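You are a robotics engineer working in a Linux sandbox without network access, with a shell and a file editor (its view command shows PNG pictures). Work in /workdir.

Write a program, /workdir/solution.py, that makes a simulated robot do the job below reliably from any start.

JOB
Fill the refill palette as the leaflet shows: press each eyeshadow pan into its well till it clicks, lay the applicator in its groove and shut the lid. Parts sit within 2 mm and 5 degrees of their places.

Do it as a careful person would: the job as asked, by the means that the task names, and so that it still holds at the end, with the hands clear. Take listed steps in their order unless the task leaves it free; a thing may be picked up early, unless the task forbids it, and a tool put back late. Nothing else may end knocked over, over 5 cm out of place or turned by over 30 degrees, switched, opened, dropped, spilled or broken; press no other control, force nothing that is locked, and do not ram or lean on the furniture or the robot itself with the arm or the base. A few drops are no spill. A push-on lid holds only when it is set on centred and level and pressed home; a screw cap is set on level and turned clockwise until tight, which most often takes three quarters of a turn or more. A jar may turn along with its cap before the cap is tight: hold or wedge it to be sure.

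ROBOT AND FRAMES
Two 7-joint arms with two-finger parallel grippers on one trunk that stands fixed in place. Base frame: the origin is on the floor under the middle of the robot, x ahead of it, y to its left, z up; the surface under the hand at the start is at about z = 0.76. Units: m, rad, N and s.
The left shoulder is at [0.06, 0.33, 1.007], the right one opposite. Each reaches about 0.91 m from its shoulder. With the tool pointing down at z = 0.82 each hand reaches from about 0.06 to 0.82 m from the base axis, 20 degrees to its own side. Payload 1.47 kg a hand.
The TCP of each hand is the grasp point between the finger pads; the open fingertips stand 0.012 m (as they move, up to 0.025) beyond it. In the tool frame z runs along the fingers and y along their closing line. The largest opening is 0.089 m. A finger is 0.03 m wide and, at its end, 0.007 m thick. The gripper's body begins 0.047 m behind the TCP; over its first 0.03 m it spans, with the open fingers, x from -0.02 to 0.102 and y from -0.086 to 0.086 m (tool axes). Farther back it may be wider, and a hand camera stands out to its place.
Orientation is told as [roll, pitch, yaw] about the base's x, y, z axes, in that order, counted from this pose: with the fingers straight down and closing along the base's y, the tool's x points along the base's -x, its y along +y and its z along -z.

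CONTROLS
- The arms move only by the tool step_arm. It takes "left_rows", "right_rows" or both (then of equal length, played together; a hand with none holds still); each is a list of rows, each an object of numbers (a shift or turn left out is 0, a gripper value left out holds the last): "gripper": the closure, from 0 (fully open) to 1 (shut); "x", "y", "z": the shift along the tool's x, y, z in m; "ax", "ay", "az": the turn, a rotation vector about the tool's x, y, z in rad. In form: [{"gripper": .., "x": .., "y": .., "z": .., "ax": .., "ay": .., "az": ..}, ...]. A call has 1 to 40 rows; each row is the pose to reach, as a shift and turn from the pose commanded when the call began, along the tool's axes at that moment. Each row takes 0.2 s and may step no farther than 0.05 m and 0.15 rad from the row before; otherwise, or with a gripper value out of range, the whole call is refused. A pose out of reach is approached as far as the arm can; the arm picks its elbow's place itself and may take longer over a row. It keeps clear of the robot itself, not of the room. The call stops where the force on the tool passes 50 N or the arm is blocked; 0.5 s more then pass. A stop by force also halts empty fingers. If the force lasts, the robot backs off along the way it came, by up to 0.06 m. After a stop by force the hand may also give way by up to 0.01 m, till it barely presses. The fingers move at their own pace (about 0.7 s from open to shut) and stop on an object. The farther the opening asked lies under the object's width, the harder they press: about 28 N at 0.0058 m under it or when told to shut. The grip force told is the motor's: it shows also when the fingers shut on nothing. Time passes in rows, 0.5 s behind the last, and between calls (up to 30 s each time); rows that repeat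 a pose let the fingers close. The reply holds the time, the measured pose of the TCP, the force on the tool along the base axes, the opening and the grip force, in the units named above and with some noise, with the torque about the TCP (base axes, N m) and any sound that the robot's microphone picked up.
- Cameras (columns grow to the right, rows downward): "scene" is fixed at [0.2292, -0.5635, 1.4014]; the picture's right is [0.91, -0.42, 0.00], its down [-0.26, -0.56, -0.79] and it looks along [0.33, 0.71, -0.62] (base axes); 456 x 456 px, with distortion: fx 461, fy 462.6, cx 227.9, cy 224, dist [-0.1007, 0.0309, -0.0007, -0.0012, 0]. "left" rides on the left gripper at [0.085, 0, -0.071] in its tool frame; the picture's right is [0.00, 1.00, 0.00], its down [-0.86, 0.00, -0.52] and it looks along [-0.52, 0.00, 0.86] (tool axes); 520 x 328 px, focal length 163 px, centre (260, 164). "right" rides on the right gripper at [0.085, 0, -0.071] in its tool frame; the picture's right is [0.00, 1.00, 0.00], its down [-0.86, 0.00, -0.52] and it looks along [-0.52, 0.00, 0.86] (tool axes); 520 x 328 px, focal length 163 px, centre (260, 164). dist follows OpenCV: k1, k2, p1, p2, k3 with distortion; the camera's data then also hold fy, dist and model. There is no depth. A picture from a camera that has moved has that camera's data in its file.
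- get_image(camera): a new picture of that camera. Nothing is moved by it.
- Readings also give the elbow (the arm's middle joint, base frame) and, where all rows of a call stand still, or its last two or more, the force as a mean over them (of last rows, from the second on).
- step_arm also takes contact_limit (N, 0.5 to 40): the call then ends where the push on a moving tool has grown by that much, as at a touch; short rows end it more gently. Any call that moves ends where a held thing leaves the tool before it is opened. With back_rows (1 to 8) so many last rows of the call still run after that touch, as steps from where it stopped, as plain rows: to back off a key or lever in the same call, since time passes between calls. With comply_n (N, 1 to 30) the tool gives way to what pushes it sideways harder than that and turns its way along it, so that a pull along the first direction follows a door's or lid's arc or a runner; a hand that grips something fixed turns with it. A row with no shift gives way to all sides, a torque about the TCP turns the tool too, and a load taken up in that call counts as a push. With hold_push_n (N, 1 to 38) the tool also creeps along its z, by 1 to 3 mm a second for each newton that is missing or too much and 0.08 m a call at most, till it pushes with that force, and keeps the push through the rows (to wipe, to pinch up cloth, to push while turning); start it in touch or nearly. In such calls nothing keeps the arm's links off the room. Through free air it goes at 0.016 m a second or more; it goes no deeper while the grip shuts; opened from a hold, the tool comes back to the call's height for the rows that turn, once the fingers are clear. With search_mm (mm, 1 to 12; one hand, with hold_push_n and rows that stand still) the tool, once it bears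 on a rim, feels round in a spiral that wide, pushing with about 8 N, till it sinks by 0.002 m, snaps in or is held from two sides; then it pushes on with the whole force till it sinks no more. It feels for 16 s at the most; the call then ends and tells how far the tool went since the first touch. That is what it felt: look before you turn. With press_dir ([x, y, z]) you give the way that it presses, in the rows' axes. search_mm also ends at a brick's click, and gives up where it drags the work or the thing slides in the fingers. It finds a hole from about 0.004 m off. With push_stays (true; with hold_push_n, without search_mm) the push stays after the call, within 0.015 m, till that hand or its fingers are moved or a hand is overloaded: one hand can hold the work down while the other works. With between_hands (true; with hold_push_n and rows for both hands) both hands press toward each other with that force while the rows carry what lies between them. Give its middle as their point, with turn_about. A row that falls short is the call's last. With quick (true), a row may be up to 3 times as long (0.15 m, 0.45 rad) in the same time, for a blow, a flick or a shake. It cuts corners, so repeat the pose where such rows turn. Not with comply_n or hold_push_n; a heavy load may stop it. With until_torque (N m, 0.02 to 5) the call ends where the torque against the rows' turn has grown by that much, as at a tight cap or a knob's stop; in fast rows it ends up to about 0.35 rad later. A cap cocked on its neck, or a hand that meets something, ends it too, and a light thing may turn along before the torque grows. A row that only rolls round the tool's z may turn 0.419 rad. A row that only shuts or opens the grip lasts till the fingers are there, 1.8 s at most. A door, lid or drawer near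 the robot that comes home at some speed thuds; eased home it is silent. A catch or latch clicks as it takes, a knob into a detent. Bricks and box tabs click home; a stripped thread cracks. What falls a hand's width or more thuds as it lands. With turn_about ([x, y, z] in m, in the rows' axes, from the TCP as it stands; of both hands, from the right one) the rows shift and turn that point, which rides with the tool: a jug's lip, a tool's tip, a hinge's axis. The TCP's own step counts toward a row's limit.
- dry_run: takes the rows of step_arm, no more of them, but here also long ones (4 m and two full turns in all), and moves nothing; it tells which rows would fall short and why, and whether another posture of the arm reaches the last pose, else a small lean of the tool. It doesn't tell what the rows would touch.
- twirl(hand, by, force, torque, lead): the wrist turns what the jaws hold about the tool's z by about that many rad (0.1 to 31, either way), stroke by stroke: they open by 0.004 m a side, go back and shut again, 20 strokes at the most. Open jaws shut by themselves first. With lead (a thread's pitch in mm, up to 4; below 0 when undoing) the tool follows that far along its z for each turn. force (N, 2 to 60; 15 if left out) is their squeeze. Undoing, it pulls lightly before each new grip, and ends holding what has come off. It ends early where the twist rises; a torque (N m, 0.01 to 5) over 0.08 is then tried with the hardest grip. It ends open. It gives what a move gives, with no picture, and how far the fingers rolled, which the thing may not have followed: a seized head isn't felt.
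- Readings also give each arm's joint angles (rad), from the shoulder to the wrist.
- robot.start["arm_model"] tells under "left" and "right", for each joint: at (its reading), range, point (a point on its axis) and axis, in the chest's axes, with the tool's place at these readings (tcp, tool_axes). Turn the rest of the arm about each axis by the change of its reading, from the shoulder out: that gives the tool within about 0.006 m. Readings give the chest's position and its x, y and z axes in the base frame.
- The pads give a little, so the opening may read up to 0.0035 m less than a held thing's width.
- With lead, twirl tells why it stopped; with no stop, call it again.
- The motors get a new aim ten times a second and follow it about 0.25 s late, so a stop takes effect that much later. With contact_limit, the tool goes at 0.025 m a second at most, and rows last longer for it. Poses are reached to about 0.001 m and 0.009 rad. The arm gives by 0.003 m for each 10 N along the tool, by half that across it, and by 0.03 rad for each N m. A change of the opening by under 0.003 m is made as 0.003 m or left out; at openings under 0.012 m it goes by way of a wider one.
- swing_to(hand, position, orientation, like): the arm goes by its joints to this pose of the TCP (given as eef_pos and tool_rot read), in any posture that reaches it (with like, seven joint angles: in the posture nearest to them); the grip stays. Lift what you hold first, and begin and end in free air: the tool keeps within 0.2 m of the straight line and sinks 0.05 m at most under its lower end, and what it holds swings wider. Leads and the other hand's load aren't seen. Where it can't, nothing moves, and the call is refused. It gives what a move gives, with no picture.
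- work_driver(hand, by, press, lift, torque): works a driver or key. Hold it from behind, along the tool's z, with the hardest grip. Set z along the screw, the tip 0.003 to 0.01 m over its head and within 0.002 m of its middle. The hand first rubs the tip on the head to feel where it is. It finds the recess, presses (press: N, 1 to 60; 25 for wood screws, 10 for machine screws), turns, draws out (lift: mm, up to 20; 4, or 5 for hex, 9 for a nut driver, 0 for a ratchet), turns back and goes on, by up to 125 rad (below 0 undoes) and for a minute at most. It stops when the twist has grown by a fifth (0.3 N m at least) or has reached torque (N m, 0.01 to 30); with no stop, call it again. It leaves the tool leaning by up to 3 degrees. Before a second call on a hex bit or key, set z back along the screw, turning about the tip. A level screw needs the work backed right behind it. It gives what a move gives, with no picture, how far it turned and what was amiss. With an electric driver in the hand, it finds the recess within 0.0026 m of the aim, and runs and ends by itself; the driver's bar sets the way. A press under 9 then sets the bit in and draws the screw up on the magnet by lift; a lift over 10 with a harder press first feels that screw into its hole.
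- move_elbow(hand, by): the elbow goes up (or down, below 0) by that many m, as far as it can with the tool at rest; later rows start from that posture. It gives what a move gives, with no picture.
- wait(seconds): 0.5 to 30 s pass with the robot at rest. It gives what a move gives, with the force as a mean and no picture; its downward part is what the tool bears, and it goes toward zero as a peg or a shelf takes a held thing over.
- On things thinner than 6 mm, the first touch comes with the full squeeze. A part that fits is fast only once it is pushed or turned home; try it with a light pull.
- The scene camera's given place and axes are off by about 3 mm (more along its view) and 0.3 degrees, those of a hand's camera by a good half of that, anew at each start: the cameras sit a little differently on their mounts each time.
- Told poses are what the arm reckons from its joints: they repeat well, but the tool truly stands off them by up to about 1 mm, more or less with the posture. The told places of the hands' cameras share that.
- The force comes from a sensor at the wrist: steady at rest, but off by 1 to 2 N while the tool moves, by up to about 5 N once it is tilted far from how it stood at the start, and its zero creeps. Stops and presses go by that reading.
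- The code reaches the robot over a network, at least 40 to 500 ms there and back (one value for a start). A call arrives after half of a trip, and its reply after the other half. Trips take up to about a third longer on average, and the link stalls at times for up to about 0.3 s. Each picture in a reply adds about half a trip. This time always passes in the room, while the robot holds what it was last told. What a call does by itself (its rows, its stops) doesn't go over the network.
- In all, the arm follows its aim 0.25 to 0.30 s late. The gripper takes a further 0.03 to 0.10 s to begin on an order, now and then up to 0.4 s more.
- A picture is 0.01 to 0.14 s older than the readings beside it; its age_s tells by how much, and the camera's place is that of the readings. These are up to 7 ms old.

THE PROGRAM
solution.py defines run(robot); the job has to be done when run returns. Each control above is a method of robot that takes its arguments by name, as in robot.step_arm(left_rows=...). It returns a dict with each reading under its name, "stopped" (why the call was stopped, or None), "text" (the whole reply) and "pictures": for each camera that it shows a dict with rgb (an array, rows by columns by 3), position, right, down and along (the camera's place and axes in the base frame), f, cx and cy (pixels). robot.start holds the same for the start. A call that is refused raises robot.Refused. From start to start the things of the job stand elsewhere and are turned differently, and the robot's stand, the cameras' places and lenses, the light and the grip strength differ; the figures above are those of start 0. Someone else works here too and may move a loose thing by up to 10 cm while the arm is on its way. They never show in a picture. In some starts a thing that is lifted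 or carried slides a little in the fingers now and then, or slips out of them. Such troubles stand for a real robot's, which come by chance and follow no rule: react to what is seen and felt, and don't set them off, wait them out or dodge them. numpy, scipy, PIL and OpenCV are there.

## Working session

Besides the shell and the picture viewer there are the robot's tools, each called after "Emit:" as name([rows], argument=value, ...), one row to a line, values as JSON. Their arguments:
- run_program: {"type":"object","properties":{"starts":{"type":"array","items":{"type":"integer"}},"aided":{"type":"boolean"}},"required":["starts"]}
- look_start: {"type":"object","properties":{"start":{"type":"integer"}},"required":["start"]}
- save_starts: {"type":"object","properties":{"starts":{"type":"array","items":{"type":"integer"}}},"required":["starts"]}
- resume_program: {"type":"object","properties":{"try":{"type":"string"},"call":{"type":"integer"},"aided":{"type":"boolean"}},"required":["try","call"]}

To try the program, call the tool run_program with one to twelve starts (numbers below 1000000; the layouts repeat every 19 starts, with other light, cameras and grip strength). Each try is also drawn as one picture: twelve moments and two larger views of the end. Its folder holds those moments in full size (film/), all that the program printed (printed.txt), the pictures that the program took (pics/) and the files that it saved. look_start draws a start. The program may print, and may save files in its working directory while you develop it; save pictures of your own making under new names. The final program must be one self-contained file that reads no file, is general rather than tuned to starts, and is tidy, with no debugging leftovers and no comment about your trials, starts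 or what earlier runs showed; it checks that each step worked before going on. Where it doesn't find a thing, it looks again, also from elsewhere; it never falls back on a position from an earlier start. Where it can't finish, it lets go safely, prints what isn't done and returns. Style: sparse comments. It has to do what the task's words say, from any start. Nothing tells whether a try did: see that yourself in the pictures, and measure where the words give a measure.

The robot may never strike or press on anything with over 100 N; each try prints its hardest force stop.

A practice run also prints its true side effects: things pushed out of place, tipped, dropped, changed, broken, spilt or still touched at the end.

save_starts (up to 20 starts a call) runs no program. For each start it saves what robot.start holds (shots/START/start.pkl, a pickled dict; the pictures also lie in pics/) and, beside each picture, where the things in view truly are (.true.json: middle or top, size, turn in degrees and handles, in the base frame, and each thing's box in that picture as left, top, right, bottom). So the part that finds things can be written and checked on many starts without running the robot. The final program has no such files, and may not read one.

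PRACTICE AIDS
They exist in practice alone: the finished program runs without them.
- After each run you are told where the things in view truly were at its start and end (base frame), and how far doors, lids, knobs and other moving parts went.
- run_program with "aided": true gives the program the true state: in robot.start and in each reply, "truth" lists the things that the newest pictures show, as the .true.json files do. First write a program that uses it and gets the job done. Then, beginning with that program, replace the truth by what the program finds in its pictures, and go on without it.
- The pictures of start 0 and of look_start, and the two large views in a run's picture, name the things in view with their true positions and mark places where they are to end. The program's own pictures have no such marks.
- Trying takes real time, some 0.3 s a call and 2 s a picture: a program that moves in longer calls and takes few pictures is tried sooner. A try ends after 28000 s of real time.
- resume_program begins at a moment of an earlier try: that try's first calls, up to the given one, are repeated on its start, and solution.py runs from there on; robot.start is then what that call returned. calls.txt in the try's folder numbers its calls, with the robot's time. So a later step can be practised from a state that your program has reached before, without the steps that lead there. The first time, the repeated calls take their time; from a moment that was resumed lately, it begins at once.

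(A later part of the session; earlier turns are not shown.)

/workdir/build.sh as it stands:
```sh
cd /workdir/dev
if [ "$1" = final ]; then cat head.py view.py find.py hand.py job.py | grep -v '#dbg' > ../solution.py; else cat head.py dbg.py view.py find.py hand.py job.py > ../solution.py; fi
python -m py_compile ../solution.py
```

```bash
cd /workdir && cat dev/find.py
```

```text
def outline(centre, half, z, weight, step=.002, margin=.003):
    """Rows of x, y, z, outward normal and the colour weights of a signal that rises outward."""
    rows = []
    for axis in (0, 1):
        length = half[1 - axis] - margin
        for sign in (-1, 1):
            normal = np.eye(2)[axis] * sign
            for u in np.linspace(-length, length, int(2 * length / step) + 2):
                rows.append([*(centre + normal * half + normal[::-1] * u), z, *normal, *weight])
    return np.array(rows)


def fit_edges(view, pose, edges, spans, faint, swell=1e-5, play=1e-5):
    """Draws a flat pose onto the picture's edges; the outline may swell and the camera's height has some play.

    Gives the pose, the number and share of the visible edge points that agree with it, and the swelling."""
    first = np.r_[pose, 0, view.p[2]]
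    x, slack = first, np.array([.05, .05, 1, swell, play])

    def project(x, rows, shift=0):
        return view.pixels(place(x[:3], rows[:, :2] + x[3] * rows[:, 3:5] + shift, rows[:, 2] + first[4] - x[4]))

    for span in spans:
        uv = project(x, edges)
        along = project(x, edges, edges[:, [4, 3]] * [-.001, .001]) - uv
        normal = along[:, ::-1] * [1, -1] / np.linalg.norm(along, axis=1, keepdims=True).clip(1e-9)
        normal *= np.sign(((project(x, edges, edges[:, 3:5] * .001) - uv) * normal).sum(1, keepdims=True))
        offsets = np.arange(-span - 1.5, span + 1.55, .1)
        line = uv[:, None] + normal[:, None] * offsets[:, None]
        profile = (view.sample(view.rgb, line) * edges[:, None, 5:]).sum(2)
        slope = 10 * gaussian_filter1d(profile, 5, axis=1, order=1)[:, 15:-15]
        peak = (slope * (1 - .3 * (offsets[15:-15] / span) ** 2)).argmax(1)
        seen = view.sample(view.free, line).min(1) > .99
        ok = seen & (peak > 0) & (peak < slope.shape[1] - 1) & (slope.max(1) > faint)
        if ok.sum() < 12:
            return np.array(pose), 0, 0., 0.
        found = (uv + normal * offsets[15 + peak][:, None])[ok]

        def misses(x):
            return np.r_[((project(x, edges[ok]) - found) * normal[ok]).sum(1), (x - first) / slack]

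        x = least_squares(misses, x, loss='cauchy', f_scale=span / 5, x_scale=[.001, .001, .01, .001, .001]).x
    agree = (abs(misses(x)[:-5]) < .6).sum()
    view.p[2] = x[4]
    return x[:3], agree, agree / seen.sum(), x[3]


def hollow_edges(filled):
    bright = np.full(3, 1 / 3)
    parts = [outline(WELLS[c], np.full(2, WELL_HALF), TOP, bright) for c in WELLS if c not in filled]
    return np.vstack(parts + [outline(GROOVE, GROOVE_HALF, TOP, bright)])


def top_edges(centre, z, tint, step):
    hue = tint - STEEL * (tint @ STEEL) / (STEEL @ STEEL)
    return outline(centre, np.full(2, .0127), z, -hue / (hue @ tint), step, .004)


def block(pose, centre, half, low, high):
    corners = centre + lattice([-1, 1], [-1, 1]).reshape(-1, 2) * half
    return np.vstack([place(pose, corners, z) for z in (low, high)])


def match_palette(view, filled, centre, radius, yaws, step):
    """The flat pose near centre where the wells, the groove, the seated pans and the pink top match best."""
    n = int(.115 / step)
    axis = np.arange(-n - int(radius / step), n + int(radius / step) + 1) * step
    rgb, seen = view.warp(view.rgb, place(np.r_[centre, 0], lattice(axis, axis), TOP))
    gray = np.log(blur(rgb.mean(2), .0012 / step) + .1)
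    slope = np.stack(np.gradient(gray, step), -1)
    slope /= np.hypot(np.linalg.norm(slope, axis=2, keepdims=True), 25)
    redness = (rgb[..., 0] - rgb[..., 1]) / (rgb.sum(2) + .1)
    pink = np.interp(redness, [.008, .022, .06, .09], [-1, 1, 1, 0])
    seen = cv2.erode(seen.astype(np.uint8), np.ones((3, 3)))
    image = (np.dstack([slope, pink]) * seen[..., None]).astype(np.float32)
    rgb, seen = view.warp(view.rgb, place(np.r_[centre, 0], lattice(axis, axis), SEATED))
    tops = cv2.blur(likeness(rgb) * seen[..., None], (int(.013 / step) * 2 + 1,) * 2)
    edges, cells = hollow_edges(filled), lattice(*[np.arange(-n, n + 1) * step] * 2)
    best = []
    for yaw in yaws:
        model = np.zeros((2 * n + 1, 2 * n + 1, 3), np.float32)
        i, j = (edges[:, :2] @ turn(yaw).T / step + n).round().astype(int).T
        np.add.at(model, (i, j), np.c_[edges[:, 3:5] @ turn(yaw).T, 0 * i])
        inside = cells @ turn(yaw)
        beyond = (abs(inside) - PALETTE).max(2)
        model[..., 2] = ((beyond < 0) - 2. * (beyond > .004) * (beyond < .016) * (inside[..., 1] < .04)) * step ** 2 * 6e3
        score = cv2.matchTemplate(image, model, cv2.TM_CCORR)
        for k, colour in enumerate(COLOURS):
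            if colour in filled:
                i, j = (turn(yaw) @ WELLS[colour] / step + n).round().astype(int)
                score += 80 * tops[i:i + len(score), j:j + len(score), k]
        i, j = np.unravel_index(score.argmax(), score.shape)
        best.append((score[i, j], np.r_[centre + axis[[i + n, j + n]], yaw]))
    return best_of(best)


def fit_palette(view, pose, filled, play):
    rim = outline(np.zeros(2), PALETTE, TOP, (-2, 2, 0), .003, .008)
    rim[((local(pose, view.p) - rim[:, :2]) * rim[:, 3:5]).sum(1) > 0, 2] = TABLE
    edges = np.vstack([rim[rim[:, 4] < .5], hollow_edges(filled)])
    seated = [colour for colour in WELLS if colour in filled]
    rise = (SEATED - edges[:, 2:3]) / (view.p[2] - edges[:, 2:3])
    sight = [edges[:, :2] + k * rise * (local(pose, view.p) - edges[:, :2]) for k in (0, 1)]
    covered = np.zeros(len(edges), bool)
    for colour in seated:
        covered |= (abs(np.subtract(sight, WELLS[colour])).max(2) < PAN_HALF + .003).any(0)
    tops = [top_edges(WELLS[c], SEATED, np.array(COLOURS[c]), .003) for c in seated]
    return fit_edges(view, pose, np.vstack([edges[~covered], *tops]), (3, 2, 1.5), .015, play=play)


def chroma(rgb):
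    r, g, b = np.moveaxis(np.asarray(rgb), -1, 0)
    total = r + g + b + .02
    return np.stack([(r - g) / total, (r + g - 2 * b) / total / 1.73, np.log(total)], -1)


def likeness(rgb):
    """How well colours match each pan's, allowing for the hand's warm shadow."""
    tints = chroma(list(COLOURS.values()))
    miss = chroma(rgb)[..., None, :] - tints
    shade = (-miss[..., 2]).clip(0, .9)
    spread = .022 + .17 * np.hypot(*tints.T[:2]) + .04 * shade
    far = (miss[..., 0] ** 2 + (miss[..., 1] - .03 * shade) ** 2) / spread ** 2 + ((miss[..., 2] + .7 * shade) / .45) ** 2
    return np.exp(-far / 2) * (far == far.min(-1, keepdims=True))


def match_pans(view, centre, radius, z, breadths=(PAN_HALF,), any_colour=0.):
    """Even oblongs near centre, a pan's length long: their flat poses, scores for each colour and half breadths."""
    cells = lattice(*[np.arange(-radius - .02, radius + .02, .0015)] * 2)
    found, scores = [np.r_[centre, 0, PAN_HALF]], [np.zeros(len(COLOURS))]
    for breadth, yaw in ((b, np.radians(a)) for b in breadths for a in range(0, 90 if b == PAN_HALF else 180, 10)):
        sizes = [round(half / .0015) - 2 for half in (breadth, PAN_HALF)]
        window = tuple(2 * n - 1 for n in sizes[::-1])
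        points = place(np.r_[centre, yaw], cells, z)
        rgb, seen = view.warp(view.rgb, points)
        middle = cv2.blur(rgb, window)
        level = np.linalg.norm(middle, axis=2) + .2
        grain = (cv2.blur(rgb * rgb, window) - middle ** 2).sum(2)
        oblong = (1 if breadth == PAN_HALF else .85) / (1 + grain / (.16 * level) ** 2)
        for axis, (n, along) in enumerate(zip(sizes, ((window[0], 1), (1, window[1])))):
            strip = cv2.blur(rgb, along)
            for sign in (-1, 1):
                inner = np.roll(strip, n * sign, axis)
                change = np.max([((np.roll(strip, (n + k) * sign, axis) - inner) ** 2).sum(2) for k in (2, 3, 4)], 0)
                oblong *= np.sqrt(np.tanh(np.sqrt(change) / level / .2))
        oblong *= (cv2.blur(seen.astype(np.float32), (17, 17)) > .9) * (np.linalg.norm(cells, axis=2) < radius)
        peaks = (oblong > .1) & (oblong == cv2.dilate(oblong, np.ones((5, 5))))
        found.append(np.c_[points[peaks][:, :2], np.tile((yaw, breadth), (peaks.sum(), 1))])
        scores.append(oblong[peaks][:, None] * (likeness(middle[peaks]) + any_colour))
    found = np.vstack(found)
    return found[:, :3], dict(zip(COLOURS, np.vstack(scores).T)), found[:, 3]


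def fit_pan(view, pose, z):
    tint = view.warp(view.rgb, place(pose, lattice(*[np.linspace(-.007, .007, 8)] * 2), z))[0].mean((0, 1))
    return fit_edges(view, pose, top_edges(np.zeros(2), z, tint, .001), (3, 2, 1.5), .02, swell=.002)


def match_applicator(view, centre, radius, z, weigh):
    """The score and flat pose of the likeliest thin black handle with two light tips near centre."""
    cells = lattice(*[np.arange(-radius - .06, radius + .06, .0015)] * 2)
    value = view.rgb.max(2)
    shade = value + 4 * (view.rgb[..., 0] - view.rgb[..., 1] - .02).clip(0, .06)
    best = []
    for yaw in np.radians(np.arange(0, 180, 4)):
        points = place(np.r_[centre, yaw], cells, z)
        gray, seen = view.warp(value, points)
        handle = cv2.dilate(cv2.blur(np.where(seen, view.warp(shade, points)[0], .3), (3, 9)), np.ones((37, 1)))
        gray[~seen] = .7
        beside = cv2.erode(cv2.blur(gray, (3, 25)), np.ones((23, 1)))
        beside = np.minimum(np.roll(beside, 7, 1), np.roll(beside, -7, 1))
        spot = cv2.blur(gray, (3, 5))
        tips = np.minimum(np.roll(spot, 30, 0), np.roll(spot, -30, 0))
        score = np.sqrt((1 - (handle + .1) / (beside + .1)).clip(0) * (1 - (handle + .1) / (tips + .1)).clip(0))
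        score *= weigh(points, 'applicator') * (np.linalg.norm(cells, axis=2) < radius) * seen
        k = np.unravel_index(score.argmax(), score.shape)
        best.append((score[k], np.r_[points[k][:2], yaw]))
    return best_of(best)


def fit_applicator(view, pose, z):
    bright = np.full(3, 1 / 3)
    sides = outline(np.zeros(2), np.array([.03, .0042]), z, bright)
    ends = outline(np.zeros(2), np.array([.0386, .002]), z + .0028, bright, .0003, .001)
    return fit_edges(view, pose, np.vstack([sides[sides[:, 3] == 0], ends[ends[:, 4] == 0]]), (4, 2, 1.5), .02)


def finger_offset(view):
    """How far the camera must be shifted to its right for the fingers to stand symmetric."""
    p, R, width = view.tool
    across = np.arange(-.03, .03001, .0002)
    depth = fingertip(width) - np.linspace(.002, .016, 15)[:, None]
    face = view.warp(view.gray, p + np.stack(np.broadcast_arrays(.015, across, depth), -1) @ R.T)[0]
    slope = np.gradient(blur(face.clip(.25, .55), 1), axis=1)
    mirror = sum(np.convolve(row, -row) for row in slope)[len(across) - 51:len(across) + 50]
    return view.side - (mirror.argmax() - 50) * .0001
```

```bash
cd /workdir && sed -n 1,340p dev/job.py
```

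```text
def title(name):
    return name + ' pan' if name in WELLS else name


def half_size(name):
    return np.full(2, PAN_HALF) if name in WELLS else APPLICATOR_HALF


def usual_top(name):
    return TRAY + PAN_HEIGHT if name in WELLS else TOP + 2 * APPLICATOR_HALF[1]


class Job:
    def __init__(self, robot):
        self.heard = []
        self.hands = [Hand(robot, side, self.heard) for side in ('left', 'right')]
        self.palette = self.leaflet = None
        self.drawn = np.zeros(2)
        self.things, self.tops = {}, {name: usual_top(name) for name in PLACES}
        self.lifted, self.filled, self.blocked, self.duds = set(), [], [], []
        self.rimless, self.fallen, self.lid_down = RIMLESS, False, False

    # Room to move

    def gaps(self, hand, poses, width, palette=None, lid=True):
        """For each pose, the distance of the hand and its load from the leaflet and the open lid."""
        palette = self.palette if palette is None else palette
        balls = hand.balls(width)
        points = np.array([p + balls[:, :3] @ R.T for p, R in map(hand.eased, poses)])
        foot, axes = self.leaflet
        reach = LEAFLET_WIDTH / 2 + .03
        gap = box_distance((points - foot) @ axes, (-reach, 0, 0), (reach, LEAFLET_LENGTH, .2))
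        if lid and not self.lid_down:
            x, y = np.moveaxis(local(palette, points) - [0, PALETTE[1]], -1, 0)
            across = np.stack([y, points[..., 2] - TOP], -1) @ turn(np.pi - LID_OPEN)
            gap = np.minimum(gap, box_distance(np.dstack([x, across]), (-PALETTE[0], 0, -LID_THICK), (PALETTE[0], .116, 0)))
        return (gap - balls[:, 3]).min(1)

    def finger_room(self, name, goal, opening):
        """The open fingertips' distance from the low things that they might land on."""
        tips = place(goal[[0, 1, 3]], lattice(np.linspace(-.015, .015, 5), np.outer((-1, 1), opening / 2 + np.array([0, .007])).ravel()), 0)
        boxes = [(self.palette, PALETTE, TOP)]
        boxes += [(np.r_[place(self.palette, WELLS[c], 0)[:2], self.palette[2]], PAN_HALF, SEATED) for c in self.filled]
        boxes += [(pose, half_size(other), SEATED) for other, pose in self.things.items() if other != name]
        return min([box_distance(local(pose, tips), -half, half).min() for pose, half, top in boxes if top > goal[2]] + [1])

    def park(self, hand):
        if not hand.parked:
            rest = hand.wound(np.array([.38, .42 * hand.sign, .95, -.9 * hand.sign, 0]))
            rest[3] = hand.pose[3] + np.clip(rest[3] - hand.pose[3], -1.5, 1.5)
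            hand.parked = hand.move(at_height(hand.pose, max(HIGH, hand.pose[2])), rest)
            if hand.parked:
                hand.straighten()

    def free(self, hand, way, width):
        """Whether the way keeps a margin, which may be narrow only toward its ends."""
        poses = np.array(between(way, .015))
        gaps = self.gaps(hand, poses, width)
        margin = np.min([gaps[k] + .2 * np.linalg.norm((poses - poses[k])[:, :2], axis=1) for k in (0, -1)], 0)
        return (gaps > (margin - .003).clip(.002, .018)).all()

    def detours(self, hand, goal):
        """Pairs of poses on ways round the lid's ends that stay over the table, shortest first."""
        start = hand.pose
        pairs = [np.linspace(start, goal, 4)[1:3, :2]]
        pairs += [place(self.palette, [(x * side, y) for y in ys], 0)[:, :2] for side in (-1, 1) for x in (.145, .17, .2)
                  for ys in ((.16, .04), (.11, .02), (.03, -.02), (.02, .14))]
        pairs.sort(key=lambda pair: np.linalg.norm(np.diff([start[:2], *pair, goal[:2]], axis=0), axis=1).sum())
        for pair in pairs:
            for shares in ((.3, .7), (0, 0), (1, 1), (0, 1), (.5, .5), (0, .5), (.5, 1)):
                vias = np.c_[pair, [max(LOW, min(start[2], goal[2]))] * 2, start[3:] + np.outer(shares, (goal - start)[3:])]
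                if all(via[0] > self.leaflet[0][0] - TABLE_DEPTH and hand.stretch(via) < REACH
                       and abs(hand.twist(via)) < 2.95 and abs(hand.wound(via)[3] - via[3]) < 1 for via in vias):
                    yield vias

    def route(self, hand, goal, width):
        """A free way to goal: over the lid, or with a load as low as may be, lest it fall far."""
        close = np.linalg.norm((goal - hand.pose)[:2]) < .065 and abs(wrap(goal[3] - hand.pose[3])) < .2
        goal = hand.near(goal) if close else hand.wound(goal)
        options = [(0, [])] if close else []
        if hand.load is not None:
            detours = [[], *self.detours(hand, goal)]
            options += [(z, vias) for z in (LOW, CLEAR, .83, .86) for vias in detours]
        for z, vias in options + [(HIGH, [])]:
            way = [at_height(pose, max(z, pose[2])) for pose in (hand.pose, *vias, goal)]
            if z == HIGH or self.gaps(hand, way, width).min() > 0 and self.free(hand, [hand.pose, *way, goal], width):
                if hand.load is not None: note('  ROUTE', z, len(vias))  #dbg
                return [*way, goal]

    def travel(self, hand, goal, width=None):
        """Takes the hand to goal, if need be by way of a better posture; tells whether it arrived."""
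        opening = hand.width if width is None else width
        twisted = abs(hand.joints[0]) > 2.4 or abs(hand.joints[2]) > 1.3
        for anew in (twisted and hand.load is None, True):
            for other in self.hands:
                if other is not hand or anew:
                    self.park(other)
            way = self.route(hand, goal, opening)
            tight = self.gaps(hand, between(way[-2:], .02), opening).min() < .006
            arrived = hand.move(*way[:-1] if tight else way, width=width, step=.04 if hand.load is None else .022)
            if arrived and tight:
                arrived = hand.move(way[-1], step=.01, contact_limit=6)
            if arrived or 'force' in (hand.stopped or ''):
                return arrived
        return False

    def spot(self, xy, z, yaw, lean=0., palette=None):
        palette = self.palette if palette is None else palette
        return np.r_[place(palette, xy, z), palette[2] + yaw, lean]

    # Finding things

    def allowed(self, points, name):
        """Rules out the things pictured on the leaflet and the empty groove, which looks like the applicator."""
        foot, axes = self.leaflet
        d = (place(np.zeros(3), points[..., :2], SEATED) - foot) @ axes
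        ok = (d[..., 2] < -.01) | (abs(d[..., 0]) > LEAFLET_WIDTH / 2 + .03)
        if name == 'applicator' and name not in self.lifted:
            ok &= (abs(local(self.palette, points) - GROOVE) > GROOVE_HALF).any(-1)
        return ok

    def likely(self, points, name):
        """Favours places near where the thing last was, and not those where it was sought in vain."""
        weight = self.allowed(points, name) * .5 ** sum(apart(points, xy) < .02 for xy in self.duds)
        return weight / (1 + (apart(points, self.things[name]) / .15) ** 2) if name in self.things else weight

    def notice(self, view, centre, radius, breadths=(PAN_HALF,)):
        """For each thing, the score and flat pose of its best match near centre."""
        found = {'applicator': match_applicator(view, centre, radius, TRAY + .011, self.likely)}
        poses, scores, _ = match_pans(view, centre, radius, TRAY + PAN_HEIGHT, breadths)
        for colour, score in scores.items():
            score = score * self.likely(poses, colour)
            found[colour] = score.max(), poses[score.argmax()]
        return found

    def locate(self, view, name, near, top, radius):
        """The exact flat pose of a thing close by, if the view shows it."""
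        if name in WELLS:
            poses, scores, _ = match_pans(view, near[:2], radius, top)
            scores = scores[name] * self.allowed(poses, name)
            fits = [(scores[k], fit_pan(view, poses[k], top)) for k in np.argsort(-scores)[:8]]
            score, pose = best_of((score * share ** 3, pose) for score, (pose, _, share, _) in fits)
        else:
            axis = top - APPLICATOR_HALF[1]
            score, pose = match_applicator(view, near[:2], radius, axis, self.allowed)
            pose = fit_applicator(view, pose, axis)[0]
        error(name, pose, round(score, 2))  #dbg
        return pose if score > .23 else None

    def survey(self):
        pairs = []
        for hand in self.hands:
            self.park(hand)
        for x, y, lean in ((.46, .13, .5), (.56, .17, .2)):
            for hand in self.hands:
                goal = hand.wound(np.array([x, y * hand.sign, .95, 0, lean]))
                hand.move(at_height(hand.pose, max(HIGH, hand.pose[2])), goal, width=0)
            pairs.append([hand.look('survey') for hand in self.hands])
        score, *self.leaflet = find_leaflet(pairs)
        note('leaflet', score, self.leaflet[0] * 1000)  #dbg
        views = sum(pairs, [])
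        self.palette = best_of(match_palette(view, (), np.array([.58, 0]), .25, ALL_WAYS, .002) for view in views)[1]
        found = [self.notice(view, np.array([.6, 1.2 * view.p[1]]), .28) for view in views]
        for name in PLACES:
            score, pose = best_of(matches[name] for matches in found)
            if score > .38:
                self.things[name] = pose
                error(name, pose, score)  #dbg
        for hand in self.hands:
            self.inspect(hand, .006)

    def see_palette(self, hand, view, play=.001, wide=False):
        """Updates the palette's pose and the camera's height from the view, if it shows the palette."""
        searches = [(.015, self.palette[2] + np.radians(np.arange(-6, 7, 2)), .001), (.13, ALL_WAYS, .002)]
        for radius, yaws, step in searches[wide:]:
            view.p[2] = view.told[2] + hand.lift
            score, pose = match_palette(view, self.filled, self.palette[:2], radius, yaws, step)
            pose, count, share, _ = fit_palette(view, pose, self.filled, play)
            error('palette', pose, round(score), count, round(share, 2), round((view.p - view.told)[2] * 1000, 1))  #dbg
            if score > 350 and count > 120 and share > .55:
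                self.palette, hand.lift = pose, (view.p - view.told)[2]
                return True
        return False

    def inspect(self, hand, play=.001):
        """Looks at the palette from above, from other sides too if need be."""
        for aside in (0, .05, -.05, .1, -.1):
            out = self.palette[:2] - hand.shoulder[:2]
            yaw = np.arctan2(out[1], out[0]) + .4 * hand.sign
            goal = np.r_[place(np.r_[self.palette[:2], yaw], (.02, aside), HIGH), yaw, 0]
            while hand.stretch(goal) > REACH + .02 or self.gaps(hand, [goal], hand.width, lid=False)[0] < .02:
                goal[:2] -= .01 * out / np.linalg.norm(out)
            self.travel(hand, goal)
            if self.see_palette(hand, hand.look('inspect'), play, wide=True):
                return
        raise Unfinished('the palette was not found')

    def hover(self, hand, where, width=None):
        """Goes to a pose over the palette, following the palette if it has moved; gives the view from there."""
        for _ in range(4):
            goal = where()
            arrived = self.travel(hand, goal, width)
            view = hand.look('hover')
            if not self.see_palette(hand, view):
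                self.inspect(hand)
            elif arrived and np.linalg.norm((where() - goal)[:2]) < .012 and abs(wrap(where()[3] - goal[3])) < .15:
                return view
        raise Unfinished('the hand could not get over the palette')

    def search(self, name):
        """Looks over the table from one place after another for a loose thing."""
        self.tops.pop(name, None)
        stations = [(x, y) for x in (.6, .48, .68) for y in (.22, -.22, 0)]
        if name in self.things:
            last = self.things[name]
            stations = [(last[0] - .02, last[1])] + sorted(stations, key=lambda xy: apart(xy, last))
        found = []
        for x, y in stations:
            hand = self.hands[int(y < 0)]
            goal = np.array([x, y, HIGH + .02, 0, .1])
            while self.gaps(hand, [goal], .05)[0] < .02 and goal[0] > .4:
                goal[0] -= .01
            self.travel(hand, goal, .05)
            breadths = BREADTHS if self.fallen else BREADTHS[:1]
            found.append(self.notice(hand.look('search ' + name), goal[:2] - [.02, 0], .25, breadths)[name])
            score, pose = best_of(found)
            if score > max(.42 - .04 * len(found), .1):
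                self.things[name] = pose
                error(name, pose, score)  #dbg
                return
        raise Unfinished(f'the {title(name)} was not found')

    # Sliding the palette

    def owner(self, name):
        if name not in self.things:
            self.search(name)
        return min(self.hands, key=lambda hand: np.linalg.norm(self.things[name][:2] - hand.shoulder[:2]))

    def seat(self, hand, name, z, lean=0., palette=None):
        """The fingertips' pose over the place where the thing belongs."""
        if name in WELLS:
            return self.spot(WELLS[name], z, np.pi / 2, lean, palette)
        ways = [self.spot(GROOVE, z, yaw, lean, palette) for yaw in (0, np.pi)]
        return min(ways, key=lambda pose: attitude(pose[3])[0, 0] + 2 * (abs(hand.twist(pose)) > 2.9))

    def workable(self, shift, work):
        """Whether each (hand, thing, lean) can be put in with the palette shifted so far."""
        palette = self.palette + [*shift, 0]
        seats = [(hand, self.seat(hand, name, TOP, lean, palette)) for hand, name, lean in work]
        return all(hand.stretch(pose) < EASY_REACH and self.gaps(hand, [pose], .032, palette, lid=False)[0] > .012
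                   for hand, pose in seats)

    def make_room(self, hand, name, lean):
        """Draws the palette nearer if the hands cannot reach the places still to fill."""
        work = [(self.owner(n), n, 0.) for n in self.things if n != name and n in WELLS] + [(hand, name, lean)]
        if not self.workable((0, 0), work[-1:] if self.filled else work):
            shift = next((s for s in np.arange(.01, .25, .01) if self.workable((-s, 0), work)), .1)
            self.slide(np.array([-shift - .01, 0]))

    def slide_back(self):
        """Returns the palette toward where it lay, as far as its groove stays within reach."""
        work, away = [(self.owner('applicator'), 'applicator', 0.)], np.linalg.norm(self.drawn)
        for way in np.arange(away - .025, .01, -.005):
            if self.workable(-self.drawn / away * (way + .008), work):
                return self.slide(-self.drawn / away * way)

    def slide(self, shift):
        """Takes the palette by the wall in front of its groove and slides it."""
        note('SLIDE', shift * 1000)  #dbg
        depth, opening = TOP - .0035, .0135

        def trouble(hand, xy, yaw):
            ends = [self.spot(xy, depth, yaw, palette=self.palette + [*k * shift, 0]) for k in (0, 1)]
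            return (abs(xy[0]) + 20 * max(max(map(hand.stretch, ends)) - .61, 0)
                    + (max(abs(hand.twist(pose)) for pose in ends) > 2.95)
                    + 20 * max(.025 - self.gaps(hand, ends, opening, lid=False).min(), 0))

        for _ in range(4):
            hand, xy, yaw = min(((hand, (x, -.0522), yaw) for hand in self.hands for x in (-.03, 0, .03)
                                 for yaw in (0, np.pi)), key=lambda hold: trouble(*hold))
            self.hover(hand, lambda: self.spot(xy, TOP + .025, yaw), opening)
            hand.move(hand.near(self.spot(xy, TOP + .011, yaw)), step=.01)
            if hand.touch(depth) < depth + .0015:
                hand.still(1, 0)
                if abs(hand.width - .0085) < .003:
                    start = hand.pose
                    hand.move(start + [*shift, 0, 0, 0], step=.008, contact_limit=10)
                    went = (hand.pose - start)[:2]
                    self.palette, self.drawn, shift = self.palette + [*went, 0], self.drawn + went, shift - went
                hand.let_go()
            hand.rise(TOP + .025)
            if self.see_palette(hand, hand.look('slid')) and np.linalg.norm(shift) < .008:
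                return
        raise Unfinished('the palette could not be slid')

    # Picking

    def holds(self, hand, name, z, oblong):
        """Fingertip poses round a thing: upright as far as the arm allows, or leaning to get a stray pan out."""
        pose, pan = self.things[name], name in WELLS
        for yaw in pose[2] + np.add.outer(np.arange(0, 4, 1 + oblong) * np.pi / 2, (0, -.09, .09)).ravel():
            for leans in [np.arange(7 if pan else 1) * .04] + [(-.3,), (-.55,), (-.8,)] * (pan and name not in self.tops):
                goals = [np.r_[pose[:2], z + .008 * abs(lean), yaw, lean] for lean in leans]
                yield from [goal for goal in goals if hand.stretch(goal) < REACH][:1]

    def grasp(self, name, z, oblong):
        """The best hand, fingertip pose and opening to take a thing."""
        openings = [.046] * (name not in self.tops) + [.038, .0325] if name in WELLS else [.024, .014]
        options = []
        for hand in self.hands:
            for goal in self.holds(hand, name, z, oblong):
                gap = self.gaps(hand, between([goal, at_height(goal, HIGH)], .02), openings[0]).min()
                twist, yaw = hand.twist(goal), goal[3]
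                cost = (60 * max(.025 - gap, 0) + 4 * abs(goal[4]) + 3 * abs(wrap(yaw - self.things[name][2], np.pi / 2))
                        + (abs(twist) > 3) + 15 * max(hand.stretch(goal) - .62, 0) + (hand is not self.owner(name))
                        + .05 * abs(twist - hand.twist(self.seat(hand, name, TOP)))
                        + 2 * (goal[4] >= 0 and len(self.blocked) > 1))
                for extra, opening in zip((0, .3, .6), openings if gap > .002 else ()):
                    extra += 300 * np.clip(.002 - self.finger_room(name, goal, opening), 0, .005)
                    extra += sum(abs(wrap(a - yaw, np.pi if w else 2 * np.pi)) < .3
                                 for a, w in self.blocked if w in (opening, None))
                    options.append((-cost - extra, hand, goal, opening))
        if not options:
            raise Astray
        return best_of(options)[1:]

    def approach(self, name):
        """Measures the thing from just above it; gives the hand, its grasp and opening if it lies as expected."""
        top = self.tops.get(name, usual_top(name) + .004)
        hand, goal, opening = self.grasp(name, top - .006, name not in WELLS)
        if name in self.tops:
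            self.make_room(hand, name, goal[4])
        arrived = self.travel(hand, at_height(goal, top + .033), opening)
        pose = self.locate(hand.look('above ' + name), name, self.things[name], top, .05)
        if pose is None or not arrived:
            self.blocked.append((goal[3], None))
        if pose is None:
```

```bash
cd /workdir && sed -n 341,660p dev/job.py; cat dev/x3.py; cat sm.sh ev2.sh
```

```text
            raise Astray
        self.things[name] = pose
        askew = wrap(pose[2] - goal[3], np.pi / 2 if name in WELLS else np.pi)
        if apart(pose, goal) > .015:
            self.tops.pop(name, None)
        elif arrived and abs(askew) < .25:
            goal[:2] = pose[:2]
            if abs(hand.twist(goal + [0, 0, 0, askew, 0])) < 3:
                goal[3] += askew
            return hand, hand.near(goal), opening

    def grip(self, hand, name, goal, opening, top):
        """Takes the thing; gives where the middle of its top lies from the fingertips, in tool axes."""
        half, measured = half_size(name), self.tops.pop(name, None)
        hand.move(at_height(goal, top + .007 + .015 * abs(goal[4])), step=.01)
        if hand.touch(goal[2]) < top - .0038 + .008 * abs(goal[4]):
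            hand.still(1, 0)
            if -.003 < hand.width - 2 * half[1] < (.003 if measured else .013):
                hand.look('gripped ' + name)  #dbg
                held = (np.r_[self.things[name][:2], top] - hand.pose[:3]) @ hand.R * [1, 0, 1]
                note('  HELD', name, held * 1000)  #dbg
                hand.load = held + block(np.zeros(3), 0, half, TIP, TIP + min(2 * half[1], PAN_HEIGHT))
                self.lifted.add(name)
                self.heard.clear()
                return held
            hand.still(3, opening)
        note('  MISSED', name, round((top - hand.pose[2]) * 1000, 1), goal[4])  #dbg
        self.blocked.append((goal[3], opening if goal[4] >= 0 else None))
        hand.rise(top + .02)

    # Things that have been moved or have fallen

    def feel(self, hand, name, goal):
        """How high the thing lies, by a light touch."""
        self.travel(hand, at_height(goal, CLEAR + .005), 0)
        top = hand.touch(TABLE + .003) + .0005 - .015 * np.sin(abs(goal[4]))
        note('  FELT', name, round(top * 1000, 1), (truth_of(name) or {}).get('foot_top_z'))  #dbg
        hand.rise(hand.pose[2] + .01)
        xy = local(self.palette, goal)
        floor = TOP if (abs(xy) < PALETTE).all() else TRAY
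        if any(apart(xy, WELLS[colour]) < .024 for colour in self.filled):
            floor = SEATED
        if not floor + .0022 < top < CLEAR:
            raise Astray
        return top

    def overlook(self, name):
        """A view from straight above the thing."""
        hand, xy = self.owner(name), self.things[name][:2]
        inward = hand.shoulder[:2] - xy
        yaws = np.arctan2(inward[1], inward[0]) + np.array([0, .7, -.7, 1.4, -1.4, 2.1, -2.1])
        goals = [np.r_[place(np.r_[xy, yaw], (.0586, 0), z), yaw, -.25] for z in (.83, .87, HIGH) for yaw in yaws]
        gaps = [self.gaps(hand, between([goal, at_height(goal, HIGH)], .02), .05).min() for goal in goals]
        costs = [max(.015 - gap, 0) + max(hand.stretch(goal) - REACH, 0) for goal, gap in zip(goals, gaps)]
        self.travel(hand, goals[np.argmin(costs)], .05)
        return hand.look('over ' + name)

    def examine(self, colour):
        """Finds out how a pan lies and, unless that is flat and face up, sets it down anew; tells whether it is in."""
        view = self.overlook(colour)
        poses, scores, breadths = match_pans(view, self.things[colour][:2], .024, SEATED, BREADTHS, any_colour=.2)
        best = scores[colour].argmax()
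        error(colour, poses[best], 'OVER', [round(max(scores[colour][breadths == b], default=0), 2) for b in BREADTHS])  #dbg
        if scores[colour][best] < .1:
            raise Astray
        pose, oblong = poses[best], breadths[best] < PAN_HALF
        self.things[colour] = pose
        if apart(local(self.palette, pose), WELLS[colour]) < .007 and self.press_home(self.owner(colour), colour):
            return True
        hand, goal, _ = self.grasp(colour, TOP, oblong)
        top = self.feel(hand, colour, goal)
        flat = top < PAN_LEVELS[-1] + .0012 and goal[4] >= 0
        if flat:
            top = PAN_LEVELS[abs(PAN_LEVELS - top).argmin()]
            _, _, share, swell = fit_pan(view, pose, top)
            note('  RIM', colour, round(swell * 1000, 2), round(share, 2), (truth_of(colour) or {}).get('tilt'))  #dbg
            if swell < self.rimless or not self.fallen:
                self.tops[colour] = top
                return False
        depth = top - .006 if top < SEATED - .001 else max(top - .008, TOP + .0015)
        hand, goal, opening = self.grasp(colour, depth, oblong)
        self.travel(hand, at_height(goal, top + .025), opening)
        if self.grip(hand, colour, hand.near(goal), opening, top) is not None:
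            self.rimless, self.fallen = swell + .00015 if flat else self.rimless, True
            self.set_down(hand, colour, inverted=flat)
        elif scores[colour][best] < .6:
            raise Astray
        return False

    def bare_spot(self, hand):
        """A pose over the bare table in front of the trays, with room to tip the hand."""
        def trouble(pose):
            ends = [np.r_[pose[:2], TOP, pose[3], lean] for lean in STROKE]
            room = box_distance(local(self.palette, pose), -PALETTE, PALETTE)
            return (max(.08 - room, 0) + max(.025 - self.gaps(hand, ends, .04).min(), 0)
                    + sum(max(abs(hand.stretch(end) - .38) - .24, 0) + (abs(hand.twist(end)) > 2.7) for end in ends))

        return min((np.array([self.leaflet[0][0] - x, y * hand.sign, CLEAR, yaw * hand.sign, 0]) for x in (.33, .36, .3)
                    for y in (.2, .15, .25, .1, .3) for yaw in np.radians((90, 45, 225))), key=trouble)

    def set_down(self, hand, name, inverted=False):
        """Puts the load on the bare table; a pan that is inverted or stands on its side is then tipped over."""
        hand.rise(CLEAR)
        self.travel(hand, np.r_[self.bare_spot(hand)[:4], hand.pose[4]])
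        upright = hand.touch(TABLE + .003) > TABLE + .016 + .008 * abs(hand.pose[4]) and name in WELLS
        note('  SETDOWN', round(hand.pose[2] * 1000, 1), inverted, upright)  #dbg
        hand.let_go()
        self.things[name], self.blocked, self.duds = hand.pose[[0, 1, 3]], [], []
        for height in (.008, .016) if inverted else (.016,) if upright else ():
            hand.tip_over(TABLE + height)
        hand.rise(CLEAR)

    # Putting in

    def press_in(self, hand, colour, lean, held):
        """Presses the held pan into its well and lets go of it; tells whether it snapped in."""
        def proud():
            return (hand.pose[:3] + hand.R @ held)[2] - SEATED

        self.hover(hand, lambda: self.seat(hand, colour, TOP + .024, lean))
        inhand(hand, colour, held)  #dbg
        goal = hand.near(self.seat(hand, colour, SEATED, lean))
        goal[:3] -= attitude(*goal[3:]) @ held
        hand.move(at_height(goal, goal[2] + .018), at_height(goal, goal[2] + .011), step=.005)
        hand.move(goal, step=.003, contact_limit=3)
        note('  touch', round(proud() * 1000, 1), (goal - hand.pose)[:3] @ hand.R * 1000)  #dbg
        hand.push(20)
        if not hand.snapped() and proud() > .0028:
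            hand.still(9, hold_push_n=24, search_mm=4, press_dir=(-hand.R[2]).tolist())
        if not hand.snapped() and proud() < .0048:
            hand.push(27)
        note('  PRESS', colour, hand.side, round(proud() * 1000, 1), hand.heard)  #dbg
        if not hand.snapped() and (proud() > .0028 or self.fallen):
            # A fallen pan that goes down without a click lies face down.
            self.set_down(hand, colour, inverted=proud() < .0028)
            return False
        self.things[colour] = hand.pose[[0, 1, 3]]
        hand.let_go()
        hand.rise(TOP + .03)
        return hand.snapped()

    def press_home(self, hand, colour):
        """Presses on a pan that lies loose in its well; tells whether it is home."""
        view = self.hover(hand, lambda: self.seat(hand, colour, TOP + .04), 0)
        goal = hand.near(self.seat(hand, colour, TOP + .025))
        pose = self.locate(view, colour, goal, SEATED + .001, .015)
        if pose is None or np.linalg.norm(pose[:2] - goal[:2]) > .003 or abs(wrap(pose[2] - goal[3], np.pi / 2)) > .12:
            return False
        hand.move(goal, step=.01)
        if hand.touch(SEATED - .002) < SEATED + .003:
            for force in (20, 28):
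                if not hand.snapped():
                    hand.push(force)
        down = abs(hand.pose[2] - SEATED) < .0012
        note('  HOME', colour, round(hand.pose[2] * 1000, 1), hand.heard)  #dbg
        hand.rise(TOP + .03)
        return hand.snapped() or down and not self.fallen

    def lay_in(self, hand, name, held):
        """Lays the held applicator in its groove; tells whether it lies right."""
        self.hover(hand, lambda: self.seat(hand, name, TOP + .025))
        inhand(hand, name, held)  #dbg
        goal = hand.near(self.seat(hand, name, TOP + .0005))
        goal[:2] -= (attitude(*goal[3:]) @ held)[:2]
        hand.move(at_height(goal, TOP + .016), at_height(goal, TOP + .01), step=.004)
        hand.move(goal, step=.002, contact_limit=3)
        self.things[name] = hand.pose[[0, 1, 3]]
        hand.let_go()
        hand.rise(TOP + .03)
        return self.true_up(hand, name)

    def true_up(self, hand, name):
        """Nudges the applicator to the middle of its groove; tells whether it lies there."""
        for _ in range(4):
            view = self.hover(hand, lambda: self.seat(hand, name, TOP + .05), .014)
            goal = self.seat(hand, name, TOP + .02)
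            pose = self.locate(view, name, goal, TOP + .004, .015)
            seat(name)  #dbg
            if pose is None or abs(wrap(pose[2] - goal[3], np.pi)) > .09:
                return False
            along, across = local(self.palette, pose) - GROOVE
            note('  LIES', round(along * 1000, 1), round(across * 1000, 1))  #dbg
            if abs(along) < .0013 and abs(across) < .003:
                return True
            off = turn(self.palette[2]) @ [along, across * (abs(across) > .003)]
            hand.move(hand.near(goal + [*off, 0, 0, 0]), width=0, step=.01)
            hand.touch(TOP + .001)
            hand.move(hand.pose - [*off, .0006, 0, 0], step=.001)
            hand.rise(TOP + .02)
        return False

    def attempt(self, name):
        """Takes one step toward having the thing in its place; tells whether it is in."""
        if name not in self.things:
            self.search(name)
        if name in WELLS and name not in self.tops:
            return self.examine(name)
        over = self.approach(name)
        if over is None:
            return False
        hand, goal, opening = over
        if name not in self.tops:
            top = self.feel(hand, name, goal)
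            if top < SEATED - .002 and apart(local(self.palette, goal), GROOVE) < .012 and self.true_up(hand, name):
                return True
            self.tops[name] = top
            return False
        held = self.grip(hand, name, goal, opening, self.tops[name])
        if held is None:
            return False
        return self.press_in(hand, name, goal[4], held) if name in WELLS else self.lay_in(hand, name, held)

    def fill(self, name):
        note('==', name)  #dbg
        self.blocked, self.duds, self.rimless, self.fallen = [], [], RIMLESS, False
        self.heard.clear()
        for _ in range(35):
            try:
                if self.attempt(name):
                    self.filled.append(name)
                    del self.things[name]
                    hand = next(hand for hand in self.hands if not hand.parked)
                    self.see_palette(hand, hand.look('seated ' + name))
                    seat(name)  #dbg
                    return
            except Dropped as fall:
                note('  LOST', name)  #dbg
                self.things[name] = np.r_[fall.args[0], 0]
                self.blocked, self.duds, self.fallen = [], [], True
                self.search(name)
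            except Astray:
                note('  DUD', name)  #dbg
                self.duds.append(self.things[name][:2])
                self.search(name)
        raise Unfinished(f'the {title(name)} could not be put in')

    # The lid

    def lid_way(self, x, yaw):
        """Poses and openings in which the fingers straddle the lid's free edge and follow it down."""
        angles = np.linspace(LID_OPEN, .3, 32)
        widths = np.interp(angles, [.3, .5, .8], [.085, .06, .04])
        ys = PALETTE[1] - LID_LENGTH * np.cos(angles) - np.interp(angles, [1.1, LID_OPEN], [0, .014]) + widths / 2
        zs = TOP + LID_LENGTH * np.sin(angles) - np.interp(angles, [.3, .8], [.008, .014]) + fingertip(widths) - TIP
        return [self.spot((x, y), z, yaw) for y, z in zip(ys, zs)], widths

    def lower_lid(self):
        """Guides the lid down till it rests on the pans' side; gives the hand that did it, and its yaw."""
        def trouble(hand, x, yaw):
            way = self.lid_way(x, yaw)[0]
            return (abs(x) + 5 * max(max(map(hand.stretch, way)) - .6, 0) + (max(abs(hand.twist(p)) for p in way) > 2.9)
                    + 20 * max(.03 - self.gaps(hand, way, .06, lid=False).min(), 0))

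        hand, x, yaw = min(((hand, x, yaw) for hand in self.hands for x in (-.06, -.035, .035, .06) for yaw in (0, np.pi)),
                           key=lambda hold: trouble(*hold))
        note('  lid by', hand.side, x, yaw, trouble(hand, x, yaw))  #dbg
        self.hover(hand, lambda: at_height(self.lid_way(x, yaw)[0][0], HIGH), .04)
        way, widths = self.lid_way(x, yaw)
        hand.move(hand.near(way[0]), step=.005, contact_limit=4)
        hand.play([hand.eased(pose) for pose in way], widths, contact_limit=8)
        hand.move(hand.pose + [*turn(self.palette[2]) @ [0, -.012], 0, 0, 0], step=.002, contact_limit=4)
        hand.rise(TOP + .05)
        return hand, yaw

    def shut_lid(self):
        note('== lid')  #dbg
        for _ in range(3):
            hand, yaw = self.lower_lid()
            hand.heard.clear()
            hand.look('lid')  #dbg
            hand.move(hand.near(self.spot((0, -.05), TOP + .048, yaw)), width=0)
            self.lid_down = hand.touch(SHUT - .004) > SHUT - .002
            for force in (4, 8, 14, 22):
                if self.lid_down and 'click' not in hand.heard:
                    hand.push(force)
            shut = self.lid_down and ('click' in hand.heard or hand.pose[2] < SHUT + .0008)
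            note('  LID', hand.pose[2], hand.heard)  #dbg
            hand.rise(TOP + .06)
            hand.look('shut')  #dbg
            if shut:
                return
            if self.lid_down:
                break
        raise Unfinished('the lid did not click shut')

    def work(self):
        self.survey()
        for colour in WELLS:
            self.fill(colour)
        self.slide_back()
        self.fill('applicator')
        self.shut_lid()

    def leave(self):
        """Puts down whatever is still held and takes the hands clear."""
        for hand in self.hands:
            with contextlib.suppress(Dropped, hand.robot.Refused):
                if hand.load is not None:
                    self.set_down(hand, next(name for name in PLACES if name not in self.filled))
        for hand in self.hands:
            with contextlib.suppress(Dropped, hand.robot.Refused):
                self.park(hand)


def run(robot):
    job = Job(robot)
    JOB.append(job)  #dbg
    try:
        job.work()
    except (Unfinished, robot.Refused) as trouble:
        left = [title(name) for name in PLACES if name not in job.filled] + ['lid']
        print(f'Stopped: {trouble}. Not done: {", ".join(left)}.')
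    except Exception:  #dbg
        traceback.print_exc()  #dbg
    else:
        print('All pans and the applicator are in, and the lid is shut.')
    job.leave()
    dump()  #dbg


KINDS = ['flip', 'side', 'edge', 'wells', 'fling', 'blind', 'rim', 'wells', 'fling', 'behind']
_press, _lay, _fill_done = Job.press_in, Job.lay_in, set()
def mishap(self, hand, name):
    if name in _fill_done: return
    _fill_done.add(name)
    seed = int(abs(hand.robot.start['left_eef_pos'][0]) * 1e4)
    rng = np.random.default_rng(seed + len(_fill_done))
    kind = KINDS[(seed + len(_fill_done)) % len(KINDS)] if name in WELLS else ['edge', 'wells', 'fling', 'rim'][seed % 4]
    note('  MISHAP', kind)
    if kind in ('flip', 'side', 'blind'):
        self.set_down(hand, name, kind != 'side')
        if kind == 'side': hand.tip_over(TABLE + .008); hand.rise(CLEAR)
        if kind == 'blind':
            self.rimless, self.fallen = np.inf, True
            return True
    else:
        goal = self.seat(hand, name, LOW)
        if kind == 'edge': goal[:2] = place(self.palette, (rng.uniform(-.08, .08), -.056 - rng.uniform(.001, .012)), 0)[:2]
        if kind == 'wells': goal[:2] = place(self.palette, (rng.uniform(-.08, .08), rng.uniform(-.04, .03)), 0)[:2]
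        if kind == 'behind':
            xy = place(self.palette, (rng.uniform(-.1, .1), .056 + rng.uniform(.055, .075)), 0)[:2]
            goals = [np.r_[xy, LOW, self.palette[2] + np.pi / 2, -.6]]
            if self.gaps(hand, goals, .03)[0] > .005 and hand.stretch(goals[0]) < .63: goal = goals[0]
        if kind in ('rim', 'fling'):
            t = TRUE[hand.side + ' refill tray']
            goal = hand.pose.copy(); goal[2] = LOW if kind == 'rim' else .84
            goal[:2] = t['centre'][0] - .08 - rng.uniform(0, .012), t['centre'][1] + rng.uniform(-.05, .05)
        if name not in WELLS and kind == 'wells': goal[:2] = place(self.palette, (rng.uniform(-.05, .05), rng.uniform(-.04, 0)), 0)[:2]; goal[3] += rng.uniform(-.3, .3)
        hand.rise(goal[2])
        self.travel(hand, goal)
        hand.load = None
        if kind == 'fling':
            way = np.linspace(goal, goal + [-.03, -.06 * hand.sign, 0, .3, -.6], 6)
            hand.play([hand.eased(p) for p in way], [0, 0, .04, .04, .04, .04])
        else: hand.let_go()
    raise Dropped(hand.pose[:2])
Job.press_in = lambda self, hand, name, *a: not mishap(self, hand, name) and _press(self, hand, name, *a)
Job.lay_in = lambda self, hand, name, *a: not mishap(self, hand, name) and _lay(self, hand, name, *a)
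for d in "$@"; do echo "##### $d: $(tail -1 $d/printed.txt)"; grep -E "^==|PRESS|SEAT|touch |INHAND|LOST|TRUTH|FELT|SLIDE|SETDOWN|HOME|LIES|LID|ROUTE|STRAIGHTEN|out of reach|search|NOTE|thud|pop" $d/trace.txt | grep -v "TRUTH refill palette lid" | sed -E "s/^ +[lr] t.*(STRAIGHTEN|out of reach|search_mm|thud|pop).*/<\1>/; s/ eyeshadow pan//; s/\['snap'\]/snap/; s/(INHAND|PRESS|SEAT|FELT|LOST) [a-z]+/\1/; s/ tilt / t/; s/(touch [-0-9.]+) \[.*/\1/; s/INHAND/IN/; s/PRESS (l|r)[a-z]+/P\1/; s/ROUTE 0\.8 0//; s/ROUTE 0\./R/; s/ *look [0-9]+ search [a-z]+ side.*/ search/; s/<STRAIGHTEN>//; s/TRUTH refill palette \[.*->/PAL/" | cut -c1-150 | paste -sd' ' | sed 's/==/\n/g' | tr -s ' ' | sed -E 's/ snap SEAT \[[^]]*\] 0.773 0/ ok/' | python3 -c "
import sys,re
for l in sys.stdin:
    l=l.strip()
    m=re.fullmatch(r'(\w+) (R\d+ \d )?IN \[ ?(\S+) (\S+) (\S+) ?\] t[01] touch (\S+) P(.) (\S+) ok',l)
    if m and abs(float(m[5]))<1.3 and abs(float(m[3]))<2.6: print(m[1][:2]+m[7]+m[6],end=' ')
    elif l: print('\n '+l,end='\n ')
print()
" | grep -v '^ *$'; done
# only the key events
sh ev.sh "$@" | sed -E 's/ (above|over)#([0-9]+) / #\2 /g; s/ OVER \[[^]]*\]//g; s/ e \[[^]]*\]( [0-9.]+)?//g; s/ T-[a-z]+\[[^]]*\] -?[0-9.]+ ([0-9]+)/ t\1/g; s/SETDOWN [0-9.]+ (.)[a-z]+ (.)[a-z]+/SD\1\2/g; s/FELT ([0-9.]+) \[[0-9.]+,([0-9.]+)\]/F\1(\2)/g; s/RIM (-?[0-9.]+) [0-9.]+ /R\1\//g; s/TRUTH eyeshadow applicator \[[^]]*\] ->/A/g; s/search#/s/g; s/MISHAP //; s/PRESS (.)[a-z]+ /P\1/g; s/ HELD/ H/g'
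```

```bash
cd /workdir && sh build.sh && wc -l solution.py
```

```text
1231 solution.py
```

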